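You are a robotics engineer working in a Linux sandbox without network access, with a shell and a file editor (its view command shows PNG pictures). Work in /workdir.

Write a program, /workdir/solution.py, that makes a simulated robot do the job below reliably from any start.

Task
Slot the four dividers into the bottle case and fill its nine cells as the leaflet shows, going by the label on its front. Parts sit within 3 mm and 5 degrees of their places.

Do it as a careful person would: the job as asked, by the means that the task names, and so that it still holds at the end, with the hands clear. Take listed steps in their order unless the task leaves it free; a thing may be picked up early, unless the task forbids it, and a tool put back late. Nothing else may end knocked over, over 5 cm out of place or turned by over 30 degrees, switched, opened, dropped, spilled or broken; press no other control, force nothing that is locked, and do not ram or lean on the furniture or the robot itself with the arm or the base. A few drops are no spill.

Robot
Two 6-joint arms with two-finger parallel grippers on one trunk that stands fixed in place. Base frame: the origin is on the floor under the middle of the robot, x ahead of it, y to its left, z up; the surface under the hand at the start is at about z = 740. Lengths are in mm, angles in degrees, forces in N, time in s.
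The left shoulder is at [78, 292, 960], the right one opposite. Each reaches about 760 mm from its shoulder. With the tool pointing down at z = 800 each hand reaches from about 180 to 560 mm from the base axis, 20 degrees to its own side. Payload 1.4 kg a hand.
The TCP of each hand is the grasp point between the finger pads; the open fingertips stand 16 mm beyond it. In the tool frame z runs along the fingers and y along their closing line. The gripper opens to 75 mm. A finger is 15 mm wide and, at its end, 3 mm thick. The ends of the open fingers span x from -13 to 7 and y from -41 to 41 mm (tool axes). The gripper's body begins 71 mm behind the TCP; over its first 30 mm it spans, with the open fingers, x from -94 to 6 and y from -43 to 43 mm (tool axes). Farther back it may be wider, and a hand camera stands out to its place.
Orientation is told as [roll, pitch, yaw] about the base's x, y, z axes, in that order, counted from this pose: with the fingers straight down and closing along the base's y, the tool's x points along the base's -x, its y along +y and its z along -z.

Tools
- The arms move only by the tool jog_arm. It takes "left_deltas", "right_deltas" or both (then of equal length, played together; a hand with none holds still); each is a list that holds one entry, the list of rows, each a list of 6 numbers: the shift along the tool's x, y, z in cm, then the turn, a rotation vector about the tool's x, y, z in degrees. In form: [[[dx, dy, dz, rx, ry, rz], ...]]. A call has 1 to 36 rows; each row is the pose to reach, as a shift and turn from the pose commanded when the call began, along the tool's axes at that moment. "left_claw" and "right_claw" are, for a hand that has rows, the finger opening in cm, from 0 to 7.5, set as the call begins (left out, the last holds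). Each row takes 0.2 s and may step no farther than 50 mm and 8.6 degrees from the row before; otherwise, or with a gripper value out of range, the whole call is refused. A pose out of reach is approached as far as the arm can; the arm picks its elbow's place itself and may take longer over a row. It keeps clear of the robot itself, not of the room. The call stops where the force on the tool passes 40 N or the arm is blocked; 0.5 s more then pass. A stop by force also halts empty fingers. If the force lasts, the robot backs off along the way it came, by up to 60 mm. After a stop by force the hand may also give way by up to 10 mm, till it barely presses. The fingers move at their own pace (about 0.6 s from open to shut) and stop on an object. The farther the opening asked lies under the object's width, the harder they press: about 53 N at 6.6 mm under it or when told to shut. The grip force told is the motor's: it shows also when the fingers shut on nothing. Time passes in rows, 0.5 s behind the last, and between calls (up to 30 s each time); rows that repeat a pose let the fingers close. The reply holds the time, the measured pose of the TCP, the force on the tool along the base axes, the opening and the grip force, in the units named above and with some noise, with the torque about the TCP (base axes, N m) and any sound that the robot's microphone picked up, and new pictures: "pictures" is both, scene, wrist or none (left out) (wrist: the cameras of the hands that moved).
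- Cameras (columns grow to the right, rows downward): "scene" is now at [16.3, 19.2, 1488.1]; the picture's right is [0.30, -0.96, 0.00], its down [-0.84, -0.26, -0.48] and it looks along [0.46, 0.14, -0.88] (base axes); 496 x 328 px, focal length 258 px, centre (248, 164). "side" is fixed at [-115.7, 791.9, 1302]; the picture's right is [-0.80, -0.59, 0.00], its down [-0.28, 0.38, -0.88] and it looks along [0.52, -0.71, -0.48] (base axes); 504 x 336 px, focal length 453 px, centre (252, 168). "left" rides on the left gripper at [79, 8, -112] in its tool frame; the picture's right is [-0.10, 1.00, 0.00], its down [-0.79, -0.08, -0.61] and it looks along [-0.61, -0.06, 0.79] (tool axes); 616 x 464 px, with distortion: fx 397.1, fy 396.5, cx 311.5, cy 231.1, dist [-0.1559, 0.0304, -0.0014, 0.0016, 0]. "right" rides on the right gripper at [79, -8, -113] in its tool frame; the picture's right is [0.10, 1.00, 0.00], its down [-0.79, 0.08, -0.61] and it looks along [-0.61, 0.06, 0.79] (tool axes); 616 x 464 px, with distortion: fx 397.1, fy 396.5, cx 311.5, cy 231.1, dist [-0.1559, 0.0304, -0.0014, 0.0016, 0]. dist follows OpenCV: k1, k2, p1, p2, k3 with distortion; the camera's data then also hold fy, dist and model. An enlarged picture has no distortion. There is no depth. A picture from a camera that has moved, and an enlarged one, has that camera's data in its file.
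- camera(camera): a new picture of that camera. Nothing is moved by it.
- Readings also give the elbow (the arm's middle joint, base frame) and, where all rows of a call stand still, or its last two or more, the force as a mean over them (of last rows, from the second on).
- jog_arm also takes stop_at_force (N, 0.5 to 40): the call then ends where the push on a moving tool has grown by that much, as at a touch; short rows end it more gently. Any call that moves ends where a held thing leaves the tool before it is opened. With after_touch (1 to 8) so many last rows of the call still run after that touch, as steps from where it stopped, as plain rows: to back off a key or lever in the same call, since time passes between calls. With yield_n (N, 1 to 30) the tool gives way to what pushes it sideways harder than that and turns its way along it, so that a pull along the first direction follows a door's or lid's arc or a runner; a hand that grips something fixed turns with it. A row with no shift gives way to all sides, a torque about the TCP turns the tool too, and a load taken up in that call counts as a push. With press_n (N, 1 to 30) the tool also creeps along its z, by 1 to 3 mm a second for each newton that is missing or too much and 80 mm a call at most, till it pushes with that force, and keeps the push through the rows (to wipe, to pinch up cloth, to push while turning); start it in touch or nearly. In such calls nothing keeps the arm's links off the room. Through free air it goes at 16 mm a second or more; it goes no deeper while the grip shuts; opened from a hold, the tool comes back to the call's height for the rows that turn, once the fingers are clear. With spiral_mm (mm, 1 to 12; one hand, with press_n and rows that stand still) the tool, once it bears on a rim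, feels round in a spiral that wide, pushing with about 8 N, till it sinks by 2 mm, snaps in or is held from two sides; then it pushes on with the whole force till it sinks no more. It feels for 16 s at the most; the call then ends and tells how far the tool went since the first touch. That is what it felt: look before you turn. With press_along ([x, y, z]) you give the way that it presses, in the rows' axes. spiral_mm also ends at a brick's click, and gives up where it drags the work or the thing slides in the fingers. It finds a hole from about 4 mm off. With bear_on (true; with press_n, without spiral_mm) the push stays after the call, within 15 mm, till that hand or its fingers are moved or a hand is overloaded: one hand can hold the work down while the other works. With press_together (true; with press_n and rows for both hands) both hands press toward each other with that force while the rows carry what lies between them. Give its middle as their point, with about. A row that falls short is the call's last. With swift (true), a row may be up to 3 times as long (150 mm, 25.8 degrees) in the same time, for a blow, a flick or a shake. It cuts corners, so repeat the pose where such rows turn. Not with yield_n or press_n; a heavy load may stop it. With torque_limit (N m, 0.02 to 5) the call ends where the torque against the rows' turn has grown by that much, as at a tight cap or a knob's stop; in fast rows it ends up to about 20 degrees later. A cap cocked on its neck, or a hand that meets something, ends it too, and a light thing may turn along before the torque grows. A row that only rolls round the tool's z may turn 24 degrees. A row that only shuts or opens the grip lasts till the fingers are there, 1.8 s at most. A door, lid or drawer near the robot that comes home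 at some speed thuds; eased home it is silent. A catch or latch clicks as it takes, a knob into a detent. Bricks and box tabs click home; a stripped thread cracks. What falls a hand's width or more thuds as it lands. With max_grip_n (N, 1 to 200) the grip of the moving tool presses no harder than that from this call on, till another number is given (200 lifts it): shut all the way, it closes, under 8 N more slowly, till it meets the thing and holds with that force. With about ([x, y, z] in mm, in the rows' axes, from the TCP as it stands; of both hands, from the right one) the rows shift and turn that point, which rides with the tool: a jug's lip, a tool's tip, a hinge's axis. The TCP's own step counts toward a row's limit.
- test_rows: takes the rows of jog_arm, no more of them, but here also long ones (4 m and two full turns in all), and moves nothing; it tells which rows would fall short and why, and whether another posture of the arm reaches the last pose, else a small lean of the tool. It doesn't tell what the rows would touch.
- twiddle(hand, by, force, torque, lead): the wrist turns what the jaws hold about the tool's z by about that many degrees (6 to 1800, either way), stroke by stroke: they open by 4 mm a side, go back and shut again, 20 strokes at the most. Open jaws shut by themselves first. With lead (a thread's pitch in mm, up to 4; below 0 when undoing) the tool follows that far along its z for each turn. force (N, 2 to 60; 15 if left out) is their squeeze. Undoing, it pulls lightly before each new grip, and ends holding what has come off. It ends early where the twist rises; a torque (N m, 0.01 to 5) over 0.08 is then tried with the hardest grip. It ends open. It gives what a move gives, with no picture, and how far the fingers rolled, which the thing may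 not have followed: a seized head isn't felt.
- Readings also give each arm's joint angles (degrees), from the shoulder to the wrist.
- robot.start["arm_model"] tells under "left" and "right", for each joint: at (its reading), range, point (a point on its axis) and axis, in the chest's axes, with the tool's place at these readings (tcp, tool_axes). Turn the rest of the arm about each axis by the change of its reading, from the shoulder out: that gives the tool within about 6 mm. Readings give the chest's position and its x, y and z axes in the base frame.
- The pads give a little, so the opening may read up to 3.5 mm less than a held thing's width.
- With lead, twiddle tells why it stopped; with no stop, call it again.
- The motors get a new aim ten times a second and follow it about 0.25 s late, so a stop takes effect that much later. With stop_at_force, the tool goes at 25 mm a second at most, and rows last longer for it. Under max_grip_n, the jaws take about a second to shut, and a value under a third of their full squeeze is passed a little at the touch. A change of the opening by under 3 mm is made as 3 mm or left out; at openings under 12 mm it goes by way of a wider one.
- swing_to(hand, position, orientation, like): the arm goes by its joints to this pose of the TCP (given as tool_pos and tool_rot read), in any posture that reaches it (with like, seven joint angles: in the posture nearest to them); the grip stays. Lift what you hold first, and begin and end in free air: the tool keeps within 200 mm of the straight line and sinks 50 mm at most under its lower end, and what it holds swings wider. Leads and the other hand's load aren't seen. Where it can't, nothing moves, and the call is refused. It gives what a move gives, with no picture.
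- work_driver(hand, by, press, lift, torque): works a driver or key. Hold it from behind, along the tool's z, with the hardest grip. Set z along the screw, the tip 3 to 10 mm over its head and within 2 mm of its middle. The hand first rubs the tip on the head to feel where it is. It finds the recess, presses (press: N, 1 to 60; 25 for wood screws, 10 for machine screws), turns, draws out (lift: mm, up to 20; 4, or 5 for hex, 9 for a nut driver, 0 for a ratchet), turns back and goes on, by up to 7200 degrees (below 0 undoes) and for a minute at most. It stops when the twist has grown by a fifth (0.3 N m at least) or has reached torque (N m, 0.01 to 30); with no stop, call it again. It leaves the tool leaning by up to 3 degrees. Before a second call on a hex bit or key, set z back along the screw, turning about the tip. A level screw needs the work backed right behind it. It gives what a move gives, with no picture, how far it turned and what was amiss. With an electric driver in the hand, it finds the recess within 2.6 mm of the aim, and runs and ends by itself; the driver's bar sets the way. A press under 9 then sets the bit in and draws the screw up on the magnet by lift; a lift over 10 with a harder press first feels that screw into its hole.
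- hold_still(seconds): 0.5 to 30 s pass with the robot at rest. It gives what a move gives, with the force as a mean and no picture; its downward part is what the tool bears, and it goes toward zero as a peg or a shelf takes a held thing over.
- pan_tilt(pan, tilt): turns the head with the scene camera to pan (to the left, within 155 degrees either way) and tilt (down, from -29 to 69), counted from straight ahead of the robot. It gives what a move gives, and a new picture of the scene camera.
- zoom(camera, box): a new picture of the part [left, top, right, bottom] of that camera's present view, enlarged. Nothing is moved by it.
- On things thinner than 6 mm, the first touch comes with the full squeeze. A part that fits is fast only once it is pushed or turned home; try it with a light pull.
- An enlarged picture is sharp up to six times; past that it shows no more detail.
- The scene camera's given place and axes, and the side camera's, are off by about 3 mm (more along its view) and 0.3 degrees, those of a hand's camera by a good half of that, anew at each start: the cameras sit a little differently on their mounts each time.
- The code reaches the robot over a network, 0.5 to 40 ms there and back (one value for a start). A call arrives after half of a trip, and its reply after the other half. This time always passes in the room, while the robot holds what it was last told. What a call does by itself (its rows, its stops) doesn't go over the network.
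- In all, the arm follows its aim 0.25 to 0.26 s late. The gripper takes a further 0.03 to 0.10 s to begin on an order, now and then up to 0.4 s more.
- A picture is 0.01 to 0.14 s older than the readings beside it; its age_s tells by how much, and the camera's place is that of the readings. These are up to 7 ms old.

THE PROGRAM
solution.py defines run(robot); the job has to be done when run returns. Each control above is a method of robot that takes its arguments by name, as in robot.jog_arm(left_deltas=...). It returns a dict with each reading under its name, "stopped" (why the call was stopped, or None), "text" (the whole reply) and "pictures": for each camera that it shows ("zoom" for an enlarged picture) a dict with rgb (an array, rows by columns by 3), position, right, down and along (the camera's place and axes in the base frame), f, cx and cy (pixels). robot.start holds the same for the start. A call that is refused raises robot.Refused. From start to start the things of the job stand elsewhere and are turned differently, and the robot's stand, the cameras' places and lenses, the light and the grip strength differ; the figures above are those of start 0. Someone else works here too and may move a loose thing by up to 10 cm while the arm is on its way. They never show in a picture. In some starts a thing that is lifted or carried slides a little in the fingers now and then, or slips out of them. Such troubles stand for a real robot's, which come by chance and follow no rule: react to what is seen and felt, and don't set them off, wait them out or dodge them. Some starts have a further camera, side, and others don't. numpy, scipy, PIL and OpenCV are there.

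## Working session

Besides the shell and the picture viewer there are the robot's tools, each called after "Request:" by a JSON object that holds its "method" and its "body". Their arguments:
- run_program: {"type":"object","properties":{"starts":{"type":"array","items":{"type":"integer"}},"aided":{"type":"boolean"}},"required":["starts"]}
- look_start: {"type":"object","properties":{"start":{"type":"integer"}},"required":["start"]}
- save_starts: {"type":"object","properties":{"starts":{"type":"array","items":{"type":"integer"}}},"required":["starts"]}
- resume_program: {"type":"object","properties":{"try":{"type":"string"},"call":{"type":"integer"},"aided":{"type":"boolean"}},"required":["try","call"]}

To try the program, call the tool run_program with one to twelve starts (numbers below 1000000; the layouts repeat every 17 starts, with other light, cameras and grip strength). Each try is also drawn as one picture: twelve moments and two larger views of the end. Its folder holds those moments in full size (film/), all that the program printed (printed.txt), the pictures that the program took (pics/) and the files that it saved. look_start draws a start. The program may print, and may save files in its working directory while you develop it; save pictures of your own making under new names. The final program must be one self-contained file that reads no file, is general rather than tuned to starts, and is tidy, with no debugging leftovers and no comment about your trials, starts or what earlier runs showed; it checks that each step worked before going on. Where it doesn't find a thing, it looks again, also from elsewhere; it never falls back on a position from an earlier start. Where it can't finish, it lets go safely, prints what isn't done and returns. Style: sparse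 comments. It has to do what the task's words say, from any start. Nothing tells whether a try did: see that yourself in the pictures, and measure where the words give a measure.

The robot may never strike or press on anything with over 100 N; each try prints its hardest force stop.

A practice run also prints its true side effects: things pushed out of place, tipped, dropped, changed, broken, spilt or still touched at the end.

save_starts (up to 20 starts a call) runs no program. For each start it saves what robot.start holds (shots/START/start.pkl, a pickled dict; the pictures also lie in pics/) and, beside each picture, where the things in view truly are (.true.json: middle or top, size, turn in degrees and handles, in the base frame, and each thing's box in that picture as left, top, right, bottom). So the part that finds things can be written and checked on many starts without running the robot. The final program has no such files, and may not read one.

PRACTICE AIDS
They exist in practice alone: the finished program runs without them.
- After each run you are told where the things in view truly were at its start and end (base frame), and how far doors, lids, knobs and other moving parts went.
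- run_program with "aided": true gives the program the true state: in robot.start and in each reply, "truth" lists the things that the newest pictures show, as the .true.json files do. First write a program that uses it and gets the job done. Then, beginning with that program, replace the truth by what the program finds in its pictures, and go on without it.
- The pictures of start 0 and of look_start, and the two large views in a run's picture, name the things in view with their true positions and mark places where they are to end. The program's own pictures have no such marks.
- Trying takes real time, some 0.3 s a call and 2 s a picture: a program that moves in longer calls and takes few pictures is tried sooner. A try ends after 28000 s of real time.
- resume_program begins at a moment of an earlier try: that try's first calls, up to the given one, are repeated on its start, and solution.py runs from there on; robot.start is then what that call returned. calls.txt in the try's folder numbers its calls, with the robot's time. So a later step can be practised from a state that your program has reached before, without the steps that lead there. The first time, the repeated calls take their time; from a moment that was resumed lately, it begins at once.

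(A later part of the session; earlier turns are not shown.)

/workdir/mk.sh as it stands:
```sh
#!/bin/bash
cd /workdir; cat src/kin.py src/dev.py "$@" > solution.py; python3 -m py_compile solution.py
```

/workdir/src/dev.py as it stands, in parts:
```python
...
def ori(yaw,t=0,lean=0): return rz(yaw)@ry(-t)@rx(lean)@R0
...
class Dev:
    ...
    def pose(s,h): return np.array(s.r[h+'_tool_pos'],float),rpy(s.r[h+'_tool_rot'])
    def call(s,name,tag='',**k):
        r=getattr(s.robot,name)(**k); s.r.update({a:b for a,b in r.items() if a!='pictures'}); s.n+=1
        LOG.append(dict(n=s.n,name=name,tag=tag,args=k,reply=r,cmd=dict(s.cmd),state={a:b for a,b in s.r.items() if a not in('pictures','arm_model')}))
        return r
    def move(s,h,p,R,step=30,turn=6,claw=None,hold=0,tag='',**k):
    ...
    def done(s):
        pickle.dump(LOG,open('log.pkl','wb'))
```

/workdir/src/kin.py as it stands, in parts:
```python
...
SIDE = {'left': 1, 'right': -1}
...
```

View /workdir/pics/a.png

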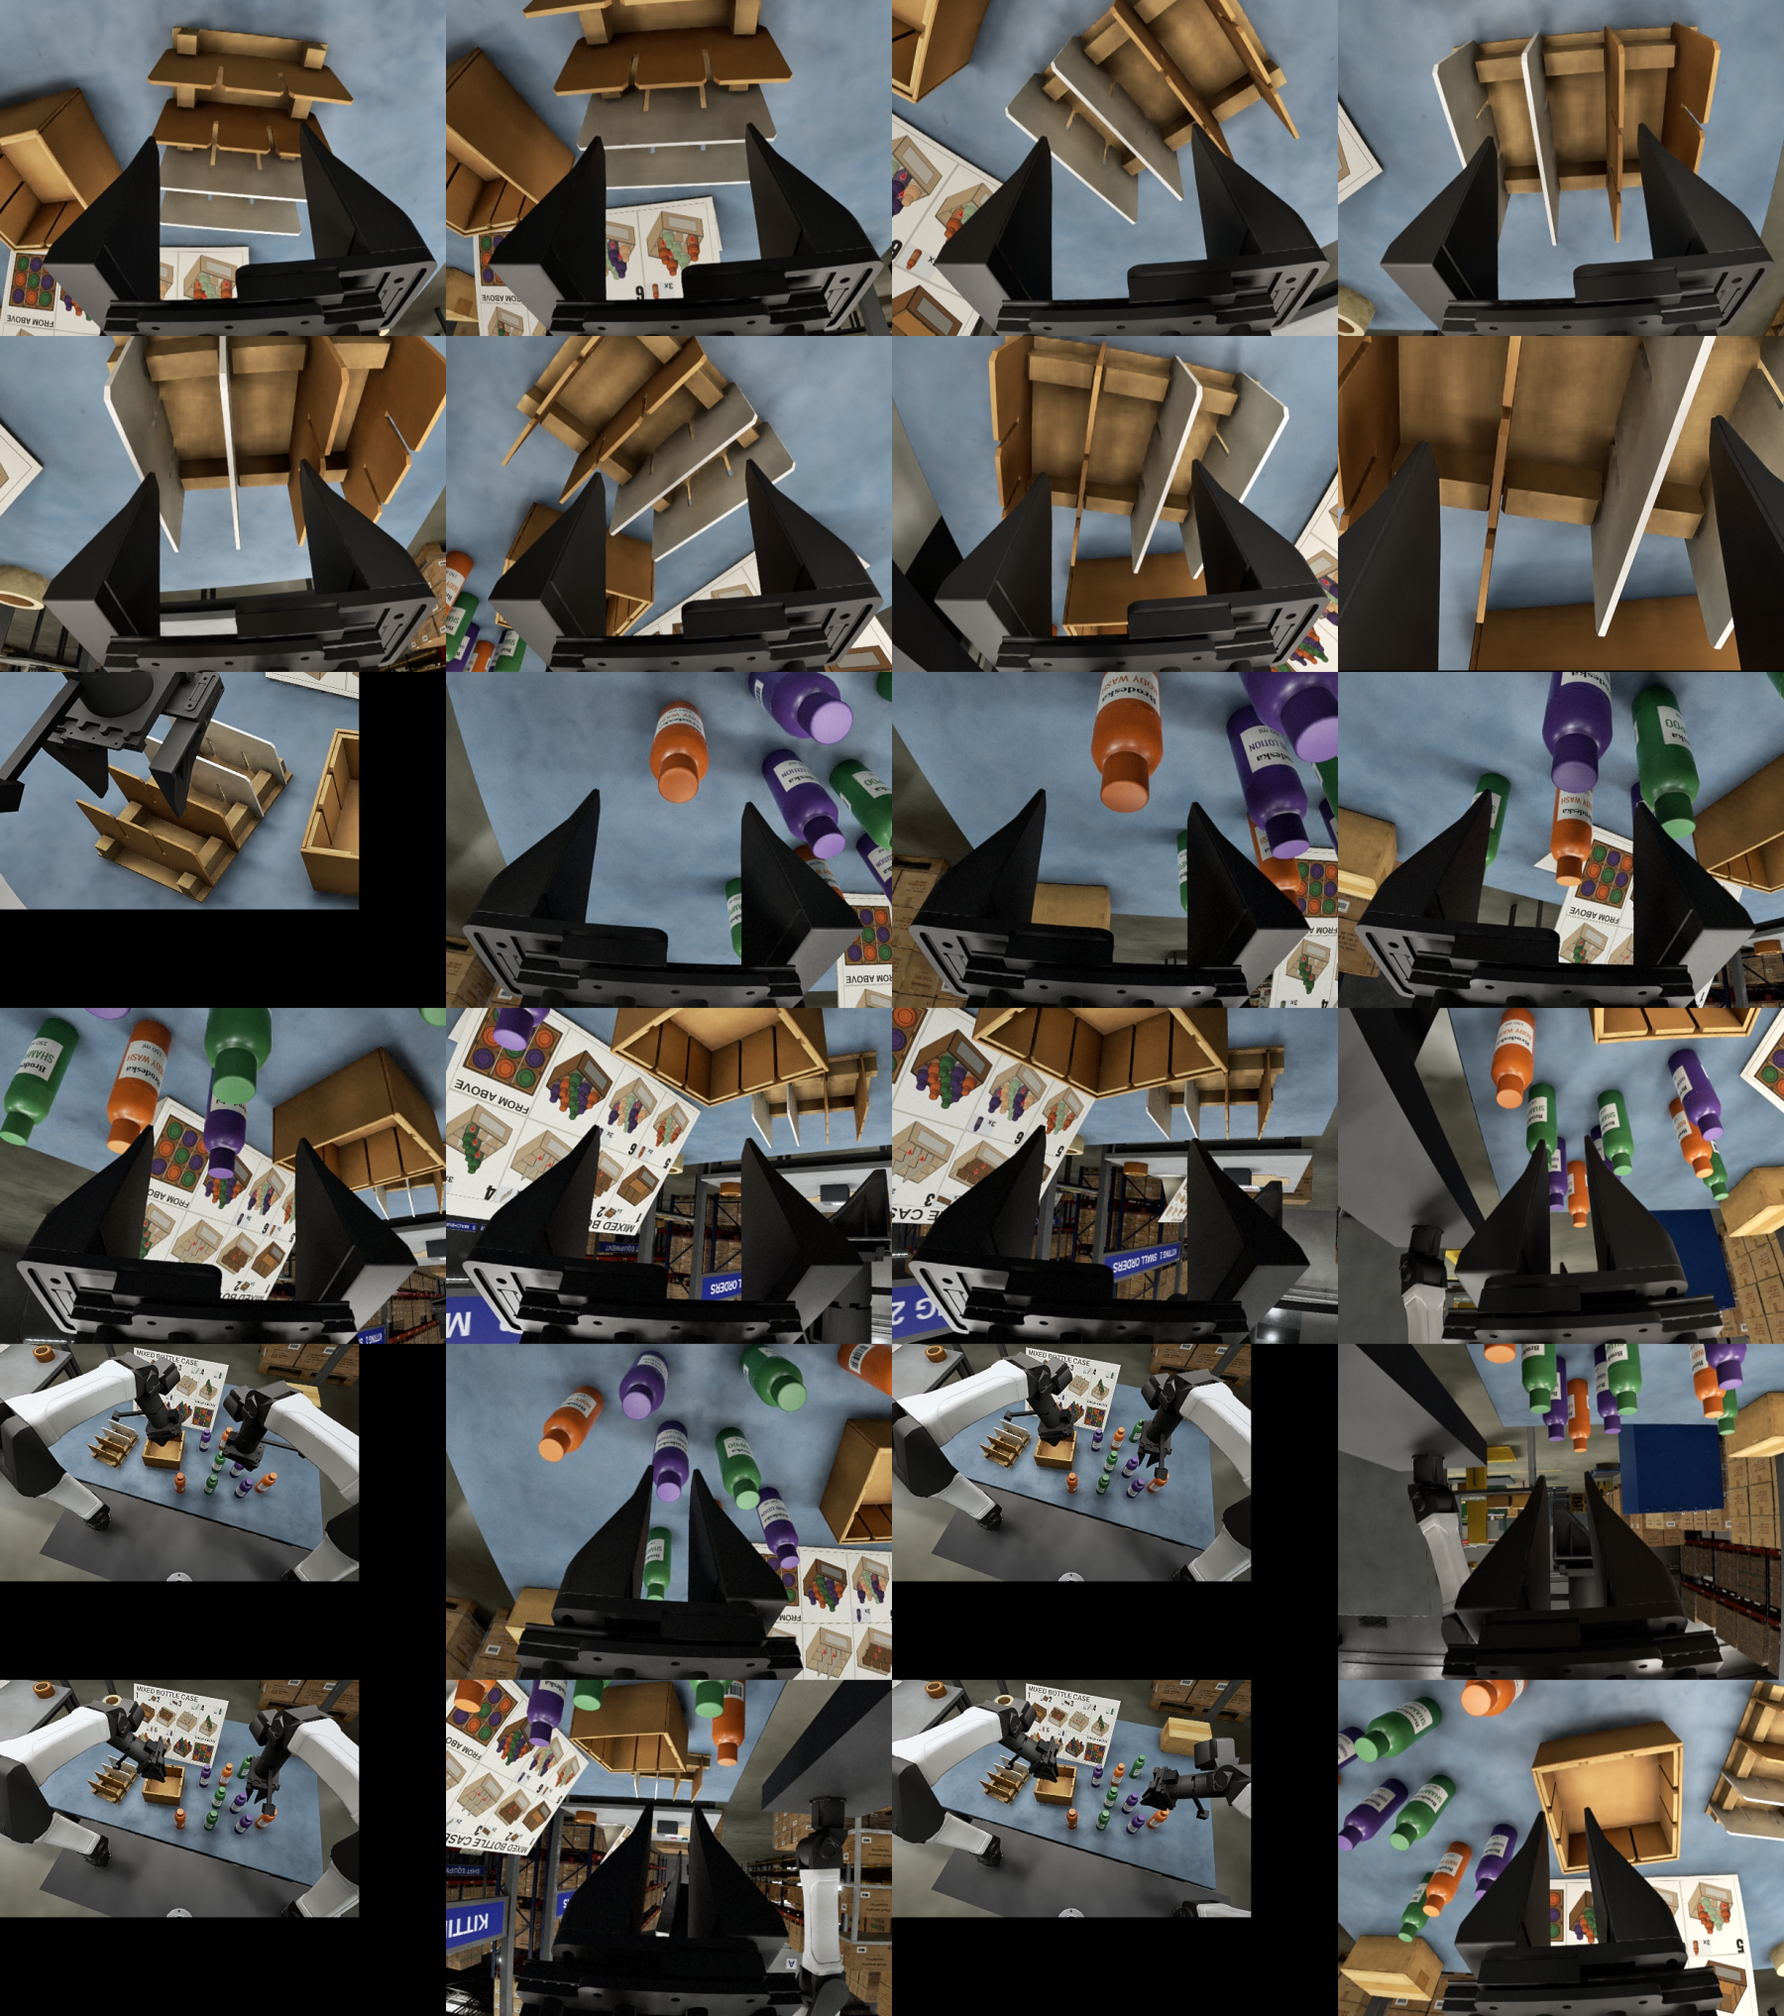

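```bash
cd /workdir; cat > exp/e5.py <<'E'
def box(eye,P,m=4):
    c=np.array(P,float)-eye['position']; z=c@eye['along']; u=eye['cx']+eye['f']*(c@eye['right'])/z; v=eye['cy']+eye['f']*(c@eye['down'])/z
    H,W=eye['rgb'].shape[:2]
    return [max(0,u.min()-m),max(0,v.min()-m),min(W,u.max()+m),min(H,v.max()+m)]
def cube(x0,x1,y0,y1,z0,z1): return [[x,y,z] for x in(x0,x1) for y in (y0,y1) for z in (z0,z1)]
def run(robot):
    D=Dev(robot)
    for h in SIDE:
        s=SIDE[h]; D.move(h,[240,s*480,990],ori(s*40,15),hold=1)
    r=D.call('pan_tilt',pan=5,tilt=58); eye=r['pictures']['scene']
    T=r['truth']; c=[t for t in T if t['name']=='bottle case'][0]['centre']; k=[t for t in T if t['name']=='divider holder'][0]['centre']
    for P in [cube(230,760,-420,560,740,800),cube(200,740,-400,130,740,880),cube(c[0]-115,c[0]+115,c[1]-115,c[1]+115,740,830),cube(k[0]-120,k[0]+120,k[1]-120,k[1]+120,740,830)]:
        b=box(eye,P); z=D.call('zoom',camera='scene',box=[float(x) for x in b])['pictures']['zoom']
        print(np.array(b),z['rgb'].shape,z['f'],eye['f'],eye['position'])
    h='left'; t=time.time()
    p=[260,450,1000]
    D.call('swing_to',hand=h,position=p,orientation=[0,-15,40]); print(D.r['time_s'],D.pose(h)[0],D.r[h+'_tool_rot'])
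    D.call('swing_to',hand=h,position=list(D.r[h+'_tool_pos']),orientation=list(D.r[h+'_tool_rot'])); print(D.r['time_s'],D.pose(h)[0],D.r[h+'_tool_rot'],D.r[h+'_wrist_force'],D.r['text'][:200])
    D.done()
E
./mk.sh exp/e5.py
```

```text
(no output)
```

Request:
{"method": "run_program", "body": {"starts": [17,18,19], "aided": true}}

```text
start 17: the program ran to its end; ended at 8 s after 9 calls; force stops 0; side effects: none; picture: runs/008_start17/film.png
truly, at the start (base frame, mm): bottle case middle [434.0, 213.0, 783.0], turned 98.0 degrees; divider middle [324.0, 456.0, 785.0], turned -99.0 degrees; divider middle [373.0, 448.0, 785.0], turned -99.0 degrees; divider middle [423.0, 441.0, 785.0], turned -99.0 degrees; divider middle [472.0, 433.0, 785.0], turned -99.0 degrees; body wash bottle middle [285.0, 96.0, 808.0], turned 175.0 degrees; shampoo bottle middle [314.0, -21.0, 808.0], turned -136.0 degrees; hand lotion bottle middle [336.0, -145.0, 808.0], turned -142.0 degrees; shampoo bottle middle [421.0, -31.0, 808.0], turned -116.0 degrees; hand lotion bottle middle [421.0, -112.0, 808.0], turned -100.0 degrees; body wash bottle middle [384.0, -225.0, 808.0], turned -91.0 degrees; hand lotion bottle middle [512.0, 49.0, 808.0], turned -73.0 degrees; body wash bottle middle [544.0, -38.0, 808.0], turned -86.0 degrees; shampoo bottle middle [615.0, -115.0, 808.0], turned -47.0 degrees; divider holder middle [398.0, 444.0, 754.0], turned -99.0 degrees; leaflet middle [709.0, 244.0, 873.0], turned -90.0 degrees
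truly, at the end (base frame, mm): bottle case middle [434.0, 213.0, 783.0], turned 98.0 degrees; divider middle [324.0, 456.0, 785.0], turned -99.0 degrees; divider middle [373.0, 448.0, 785.0], turned -99.0 degrees; divider middle [423.0, 441.0, 785.0], turned -99.0 degrees; divider middle [472.0, 433.0, 785.0], turned -99.0 degrees; body wash bottle middle [285.0, 96.0, 808.0], turned 175.0 degrees; shampoo bottle middle [314.0, -21.0, 808.0], turned -136.0 degrees; hand lotion bottle middle [336.0, -145.0, 808.0], turned -142.0 degrees; shampoo bottle middle [421.0, -31.0, 808.0], turned -116.0 degrees; hand lotion bottle middle [421.0, -112.0, 808.0], turned -100.0 degrees; body wash bottle middle [384.0, -225.0, 808.0], turned -91.0 degrees; hand lotion bottle middle [512.0, 49.0, 808.0], turned -73.0 degrees; body wash bottle middle [544.0, -38.0, 808.0], turned -86.0 degrees; shampoo bottle middle [615.0, -115.0, 808.0], turned -47.0 degrees; divider holder middle [398.0, 444.0, 754.0], turned -99.0 degrees
1  left t=2.4 cmd [240. 480. 990.] err [-2.4 -1.2  4.2] [0.63 0.01 0.43] F [0.7, -1.0, 2.6] w 75.1 
2  right t=4.7 cmd [ 240. -480.  990.] err [0.5 0.  0.5] [-0.08  0.97  0.92] F [4.4, -3.7, 3.5] w 75.1 
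[ 71.73  91.05 404.19 249.5 ] (328, 496, 3) 347.3 232.8 [  22.6    6.  1491.9]
[203.26  85.11 416.57 259.01] (328, 496, 3) 439.1 232.8 [  22.6    6.  1491.9]
[150.2  128.02 240.33 209.28] (328, 496, 3) 939.2 232.8 [  22.6    6.  1491.9]
[ 71.81 130.25 182.2  215.21] (328, 496, 3) 899.4 232.8 [  22.6    6.  1491.9]
6.8 [260.  449.7 994.6] [-0.5, -14.7, 38.9]
7.5 [259.5 449.5 994.5] [-0.5, -14.6, 39.7] [-0.4, -0.1, -0.8] time_s: 7.5
left_tool_pos: [259.5, 449.5, 994.5]
left_tool_rot: [-0.5, -14.6, 39.7]
left_wrist_force: [-0.4, -0.1, -0.8]
left_torque: [-0.05, -0.02, 0.06]
left_gripper_width: 75.1
left_grasp_force: 0.

start 18: the program ran to its end; ended at 8 s after 9 calls; force stops 0; side effects: none; picture: runs/008_start18/film.png
truly, at the start (base frame, mm): bottle case middle [496.0, 177.0, 783.0], turned -80.0 degrees; divider middle [382.0, 390.0, 785.0], turned -83.0 degrees; divider middle [432.0, 397.0, 785.0], turned -83.0 degrees; divider middle [481.0, 403.0, 785.0], turned -83.0 degrees; divider middle [531.0, 410.0, 785.0], turned -83.0 degrees; body wash bottle middle [369.0, -22.0, 808.0], turned 161.0 degrees; shampoo bottle middle [414.0, -104.0, 808.0], turned -135.0 degrees; hand lotion bottle middle [454.0, -173.0, 808.0], turned -90.0 degrees; shampoo bottle middle [462.0, -14.0, 808.0], turned -95.0 degrees; hand lotion bottle middle [535.0, -95.0, 808.0], turned -127.0 degrees; body wash bottle middle [539.0, -178.0, 808.0], turned -68.0 degrees; hand lotion bottle middle [594.0, -12.0, 808.0], turned 175.0 degrees; body wash bottle middle [611.0, -83.0, 808.0], turned -18.0 degrees; shampoo bottle middle [722.0, -193.0, 808.0], turned 0.0 degrees; divider holder middle [457.0, 400.0, 754.0], turned -83.0 degrees
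truly, at the end (base frame, mm): bottle case middle [496.0, 177.0, 783.0], turned -80.0 degrees; divider middle [382.0, 390.0, 785.0], turned -83.0 degrees; divider middle [432.0, 397.0, 785.0], turned -83.0 degrees; divider middle [481.0, 403.0, 785.0], turned -83.0 degrees; divider middle [531.0, 410.0, 785.0], turned -83.0 degrees; body wash bottle middle [369.0, -22.0, 808.0], turned 161.0 degrees; shampoo bottle middle [414.0, -104.0, 808.0], turned -135.0 degrees; hand lotion bottle middle [454.0, -173.0, 808.0], turned -90.0 degrees; shampoo bottle middle [462.0, -14.0, 808.0], turned -95.0 degrees; hand lotion bottle middle [535.0, -95.0, 808.0], turned -127.0 degrees; body wash bottle middle [539.0, -178.0, 808.0], turned -68.0 degrees; hand lotion bottle middle [594.0, -12.0, 808.0], turned 175.0 degrees; body wash bottle middle [611.0, -83.0, 808.0], turned -18.0 degrees; shampoo bottle middle [722.0, -193.0, 808.0], turned 0.0 degrees; divider holder middle [457.0, 400.0, 754.0], turned -83.0 degrees
1  left t=2.7 cmd [240. 480. 990.] err [-6.9 -3.9 -0.4] [0.06 0.97 0.68] F [-1.7, -3.2, -2.0] w 75.1 
2  right t=5.1 cmd [ 240. -480.  990.] err [-1.5 -1.9 -0.8] [0.2  1.   0.97] F [4.4, -2.9, 3.0] w 75.1 
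[ 70.01  89.46 406.29 250.28] (328, 496, 3) 347.7 235.7 [  22.5    6.1 1491.8]
[202.97  83.58 418.83 259.89] (328, 496, 3) 438.6 235.7 [  22.5    6.1 1491.8]
[165.94 114.88 251.14 193.56] (328, 496, 3) 982.5 235.7 [  22.5    6.1 1491.8]
[ 92.19 117.62 196.1  199.97] (328, 496, 3) 938.3 235.7 [  22.5    6.1 1491.8]
7.1 [260.7 448.7 994.6] [-0.5, -14.8, 38.6]
7.8 [260.2 448.1 994.7] [-0.5, -14.6, 39.2] [-1.0, -0.9, -0.8] time_s: 7.8
left_tool_pos: [260.2, 448.1, 994.7]
left_tool_rot: [-0.5, -14.6, 39.2]
left_wrist_force: [-1.0, -0.9, -0.8]
left_torque: [-0.01, -0.01, 0.02]
left_gripper_width: 75.1
left_grasp_force: 0.

start 19: the program ran to its end; ended at 9 s after 9 calls; force stops 0; side effects: none; picture: runs/008_start19/film.png
truly, at the start (base frame, mm): bottle case middle [502.0, 181.0, 783.0], turned 96.0 degrees; divider middle [416.0, 390.0, 785.0], turned -96.0 degrees; divider middle [466.0, 384.0, 785.0], turned -96.0 degrees; divider middle [515.0, 378.0, 785.0], turned -96.0 degrees; divider middle [565.0, 373.0, 785.0], turned -96.0 degrees; body wash bottle middle [358.0, -24.0, 808.0], turned -178.0 degrees; shampoo bottle middle [330.0, -151.0, 808.0], turned -138.0 degrees; hand lotion bottle middle [342.0, -262.0, 760.0], turned -75.0 degrees; shampoo bottle middle [492.0, -8.0, 808.0], turned -144.0 degrees; hand lotion bottle middle [401.0, -199.0, 808.0], turned -78.0 degrees; body wash bottle middle [334.0, -308.0, 808.0], turned -59.0 degrees; hand lotion bottle middle [563.0, 7.0, 808.0], turned -75.0 degrees; body wash bottle middle [470.0, -74.0, 808.0], turned -1.0 degrees; shampoo bottle middle [561.0, -268.0, 808.0], turned 126.0 degrees; divider holder middle [491.0, 381.0, 754.0], turned -96.0 degrees
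truly, at the end (base frame, mm): bottle case middle [502.0, 181.0, 783.0], turned 96.0 degrees; divider middle [416.0, 390.0, 785.0], turned -96.0 degrees; divider middle [466.0, 384.0, 785.0], turned -96.0 degrees; divider middle [515.0, 378.0, 785.0], turned -96.0 degrees; divider middle [565.0, 373.0, 785.0], turned -96.0 degrees; body wash bottle middle [358.0, -24.0, 808.0], turned -178.0 degrees; shampoo bottle middle [330.0, -151.0, 808.0], turned -138.0 degrees; hand lotion bottle middle [342.0, -262.0, 760.0], turned -75.0 degrees; shampoo bottle middle [492.0, -8.0, 808.0], turned -144.0 degrees; hand lotion bottle middle [401.0, -199.0, 808.0], turned -78.0 degrees; body wash bottle middle [334.0, -308.0, 808.0], turned -59.0 degrees; hand lotion bottle middle [563.0, 7.0, 808.0], turned -75.0 degrees; body wash bottle middle [470.0, -74.0, 808.0], turned -1.0 degrees; shampoo bottle middle [561.0, -268.0, 808.0], turned 126.0 degrees; divider holder middle [491.0, 381.0, 754.0], turned -96.0 degrees
1  left t=2.9 cmd [240. 480. 990.] err [-5.2 -2.7 -1.3] [-0.07  0.99  0.75] F [-2.4, -3.5, -2.3] w 75.0 
2  right t=6.2 cmd [ 240. -480.  990.] err [-7.5  4.1 -3.6] [ 0.35  1.01 -0.8 ] F [-3.9, 3.5, -3.8] w 75.0 
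[ 83.88  95.58 393.8  243.91] (328, 496, 3) 346.8 216.7 [  22.6    6.1 1491.9]
[206.21  90.13 405.33 252.75] (328, 496, 3) 436.9 216.7 [  22.6    6.1 1491.9]
[171.48 117.76 250.32 190.36] (328, 496, 3) 979.1 216.7 [  22.6    6.1 1491.9]
[113.59 115.59 206.36 190.08] (328, 496, 3) 954.1 216.7 [  22.6    6.1 1491.9]
8.1 [260.8 449.6 995.2] [-0.4, -15.0, 38.5]
8.9 [259.8 449.  994.7] [-0.4, -14.7, 39.2] [-0.9, -0.9, -1.7] time_s: 8.9
left_tool_pos: [259.8, 449.0, 994.7]
left_tool_rot: [-0.4, -14.7, 39.2]
left_wrist_force: [-0.9, -0.9, -1.7]
left_torque: [0.0, -0.01, 0.06]
left_gripper_width: 75.0
left_grasp_force: 0.1
```

```bash
cd /workdir; python3 - <<'E'
s=open('exp/e5.py').read()
s=s[:s.index("        print(np.array(b)")]+"    D.done()\n"
s=s.replace("def run(robot):","def run(robot):\n    import sys,io; sys.stdout=io.StringIO()")
open('exp/e5.py','w').write(s)
E
./mk.sh exp/e5.py
```

```text
(no output)
```

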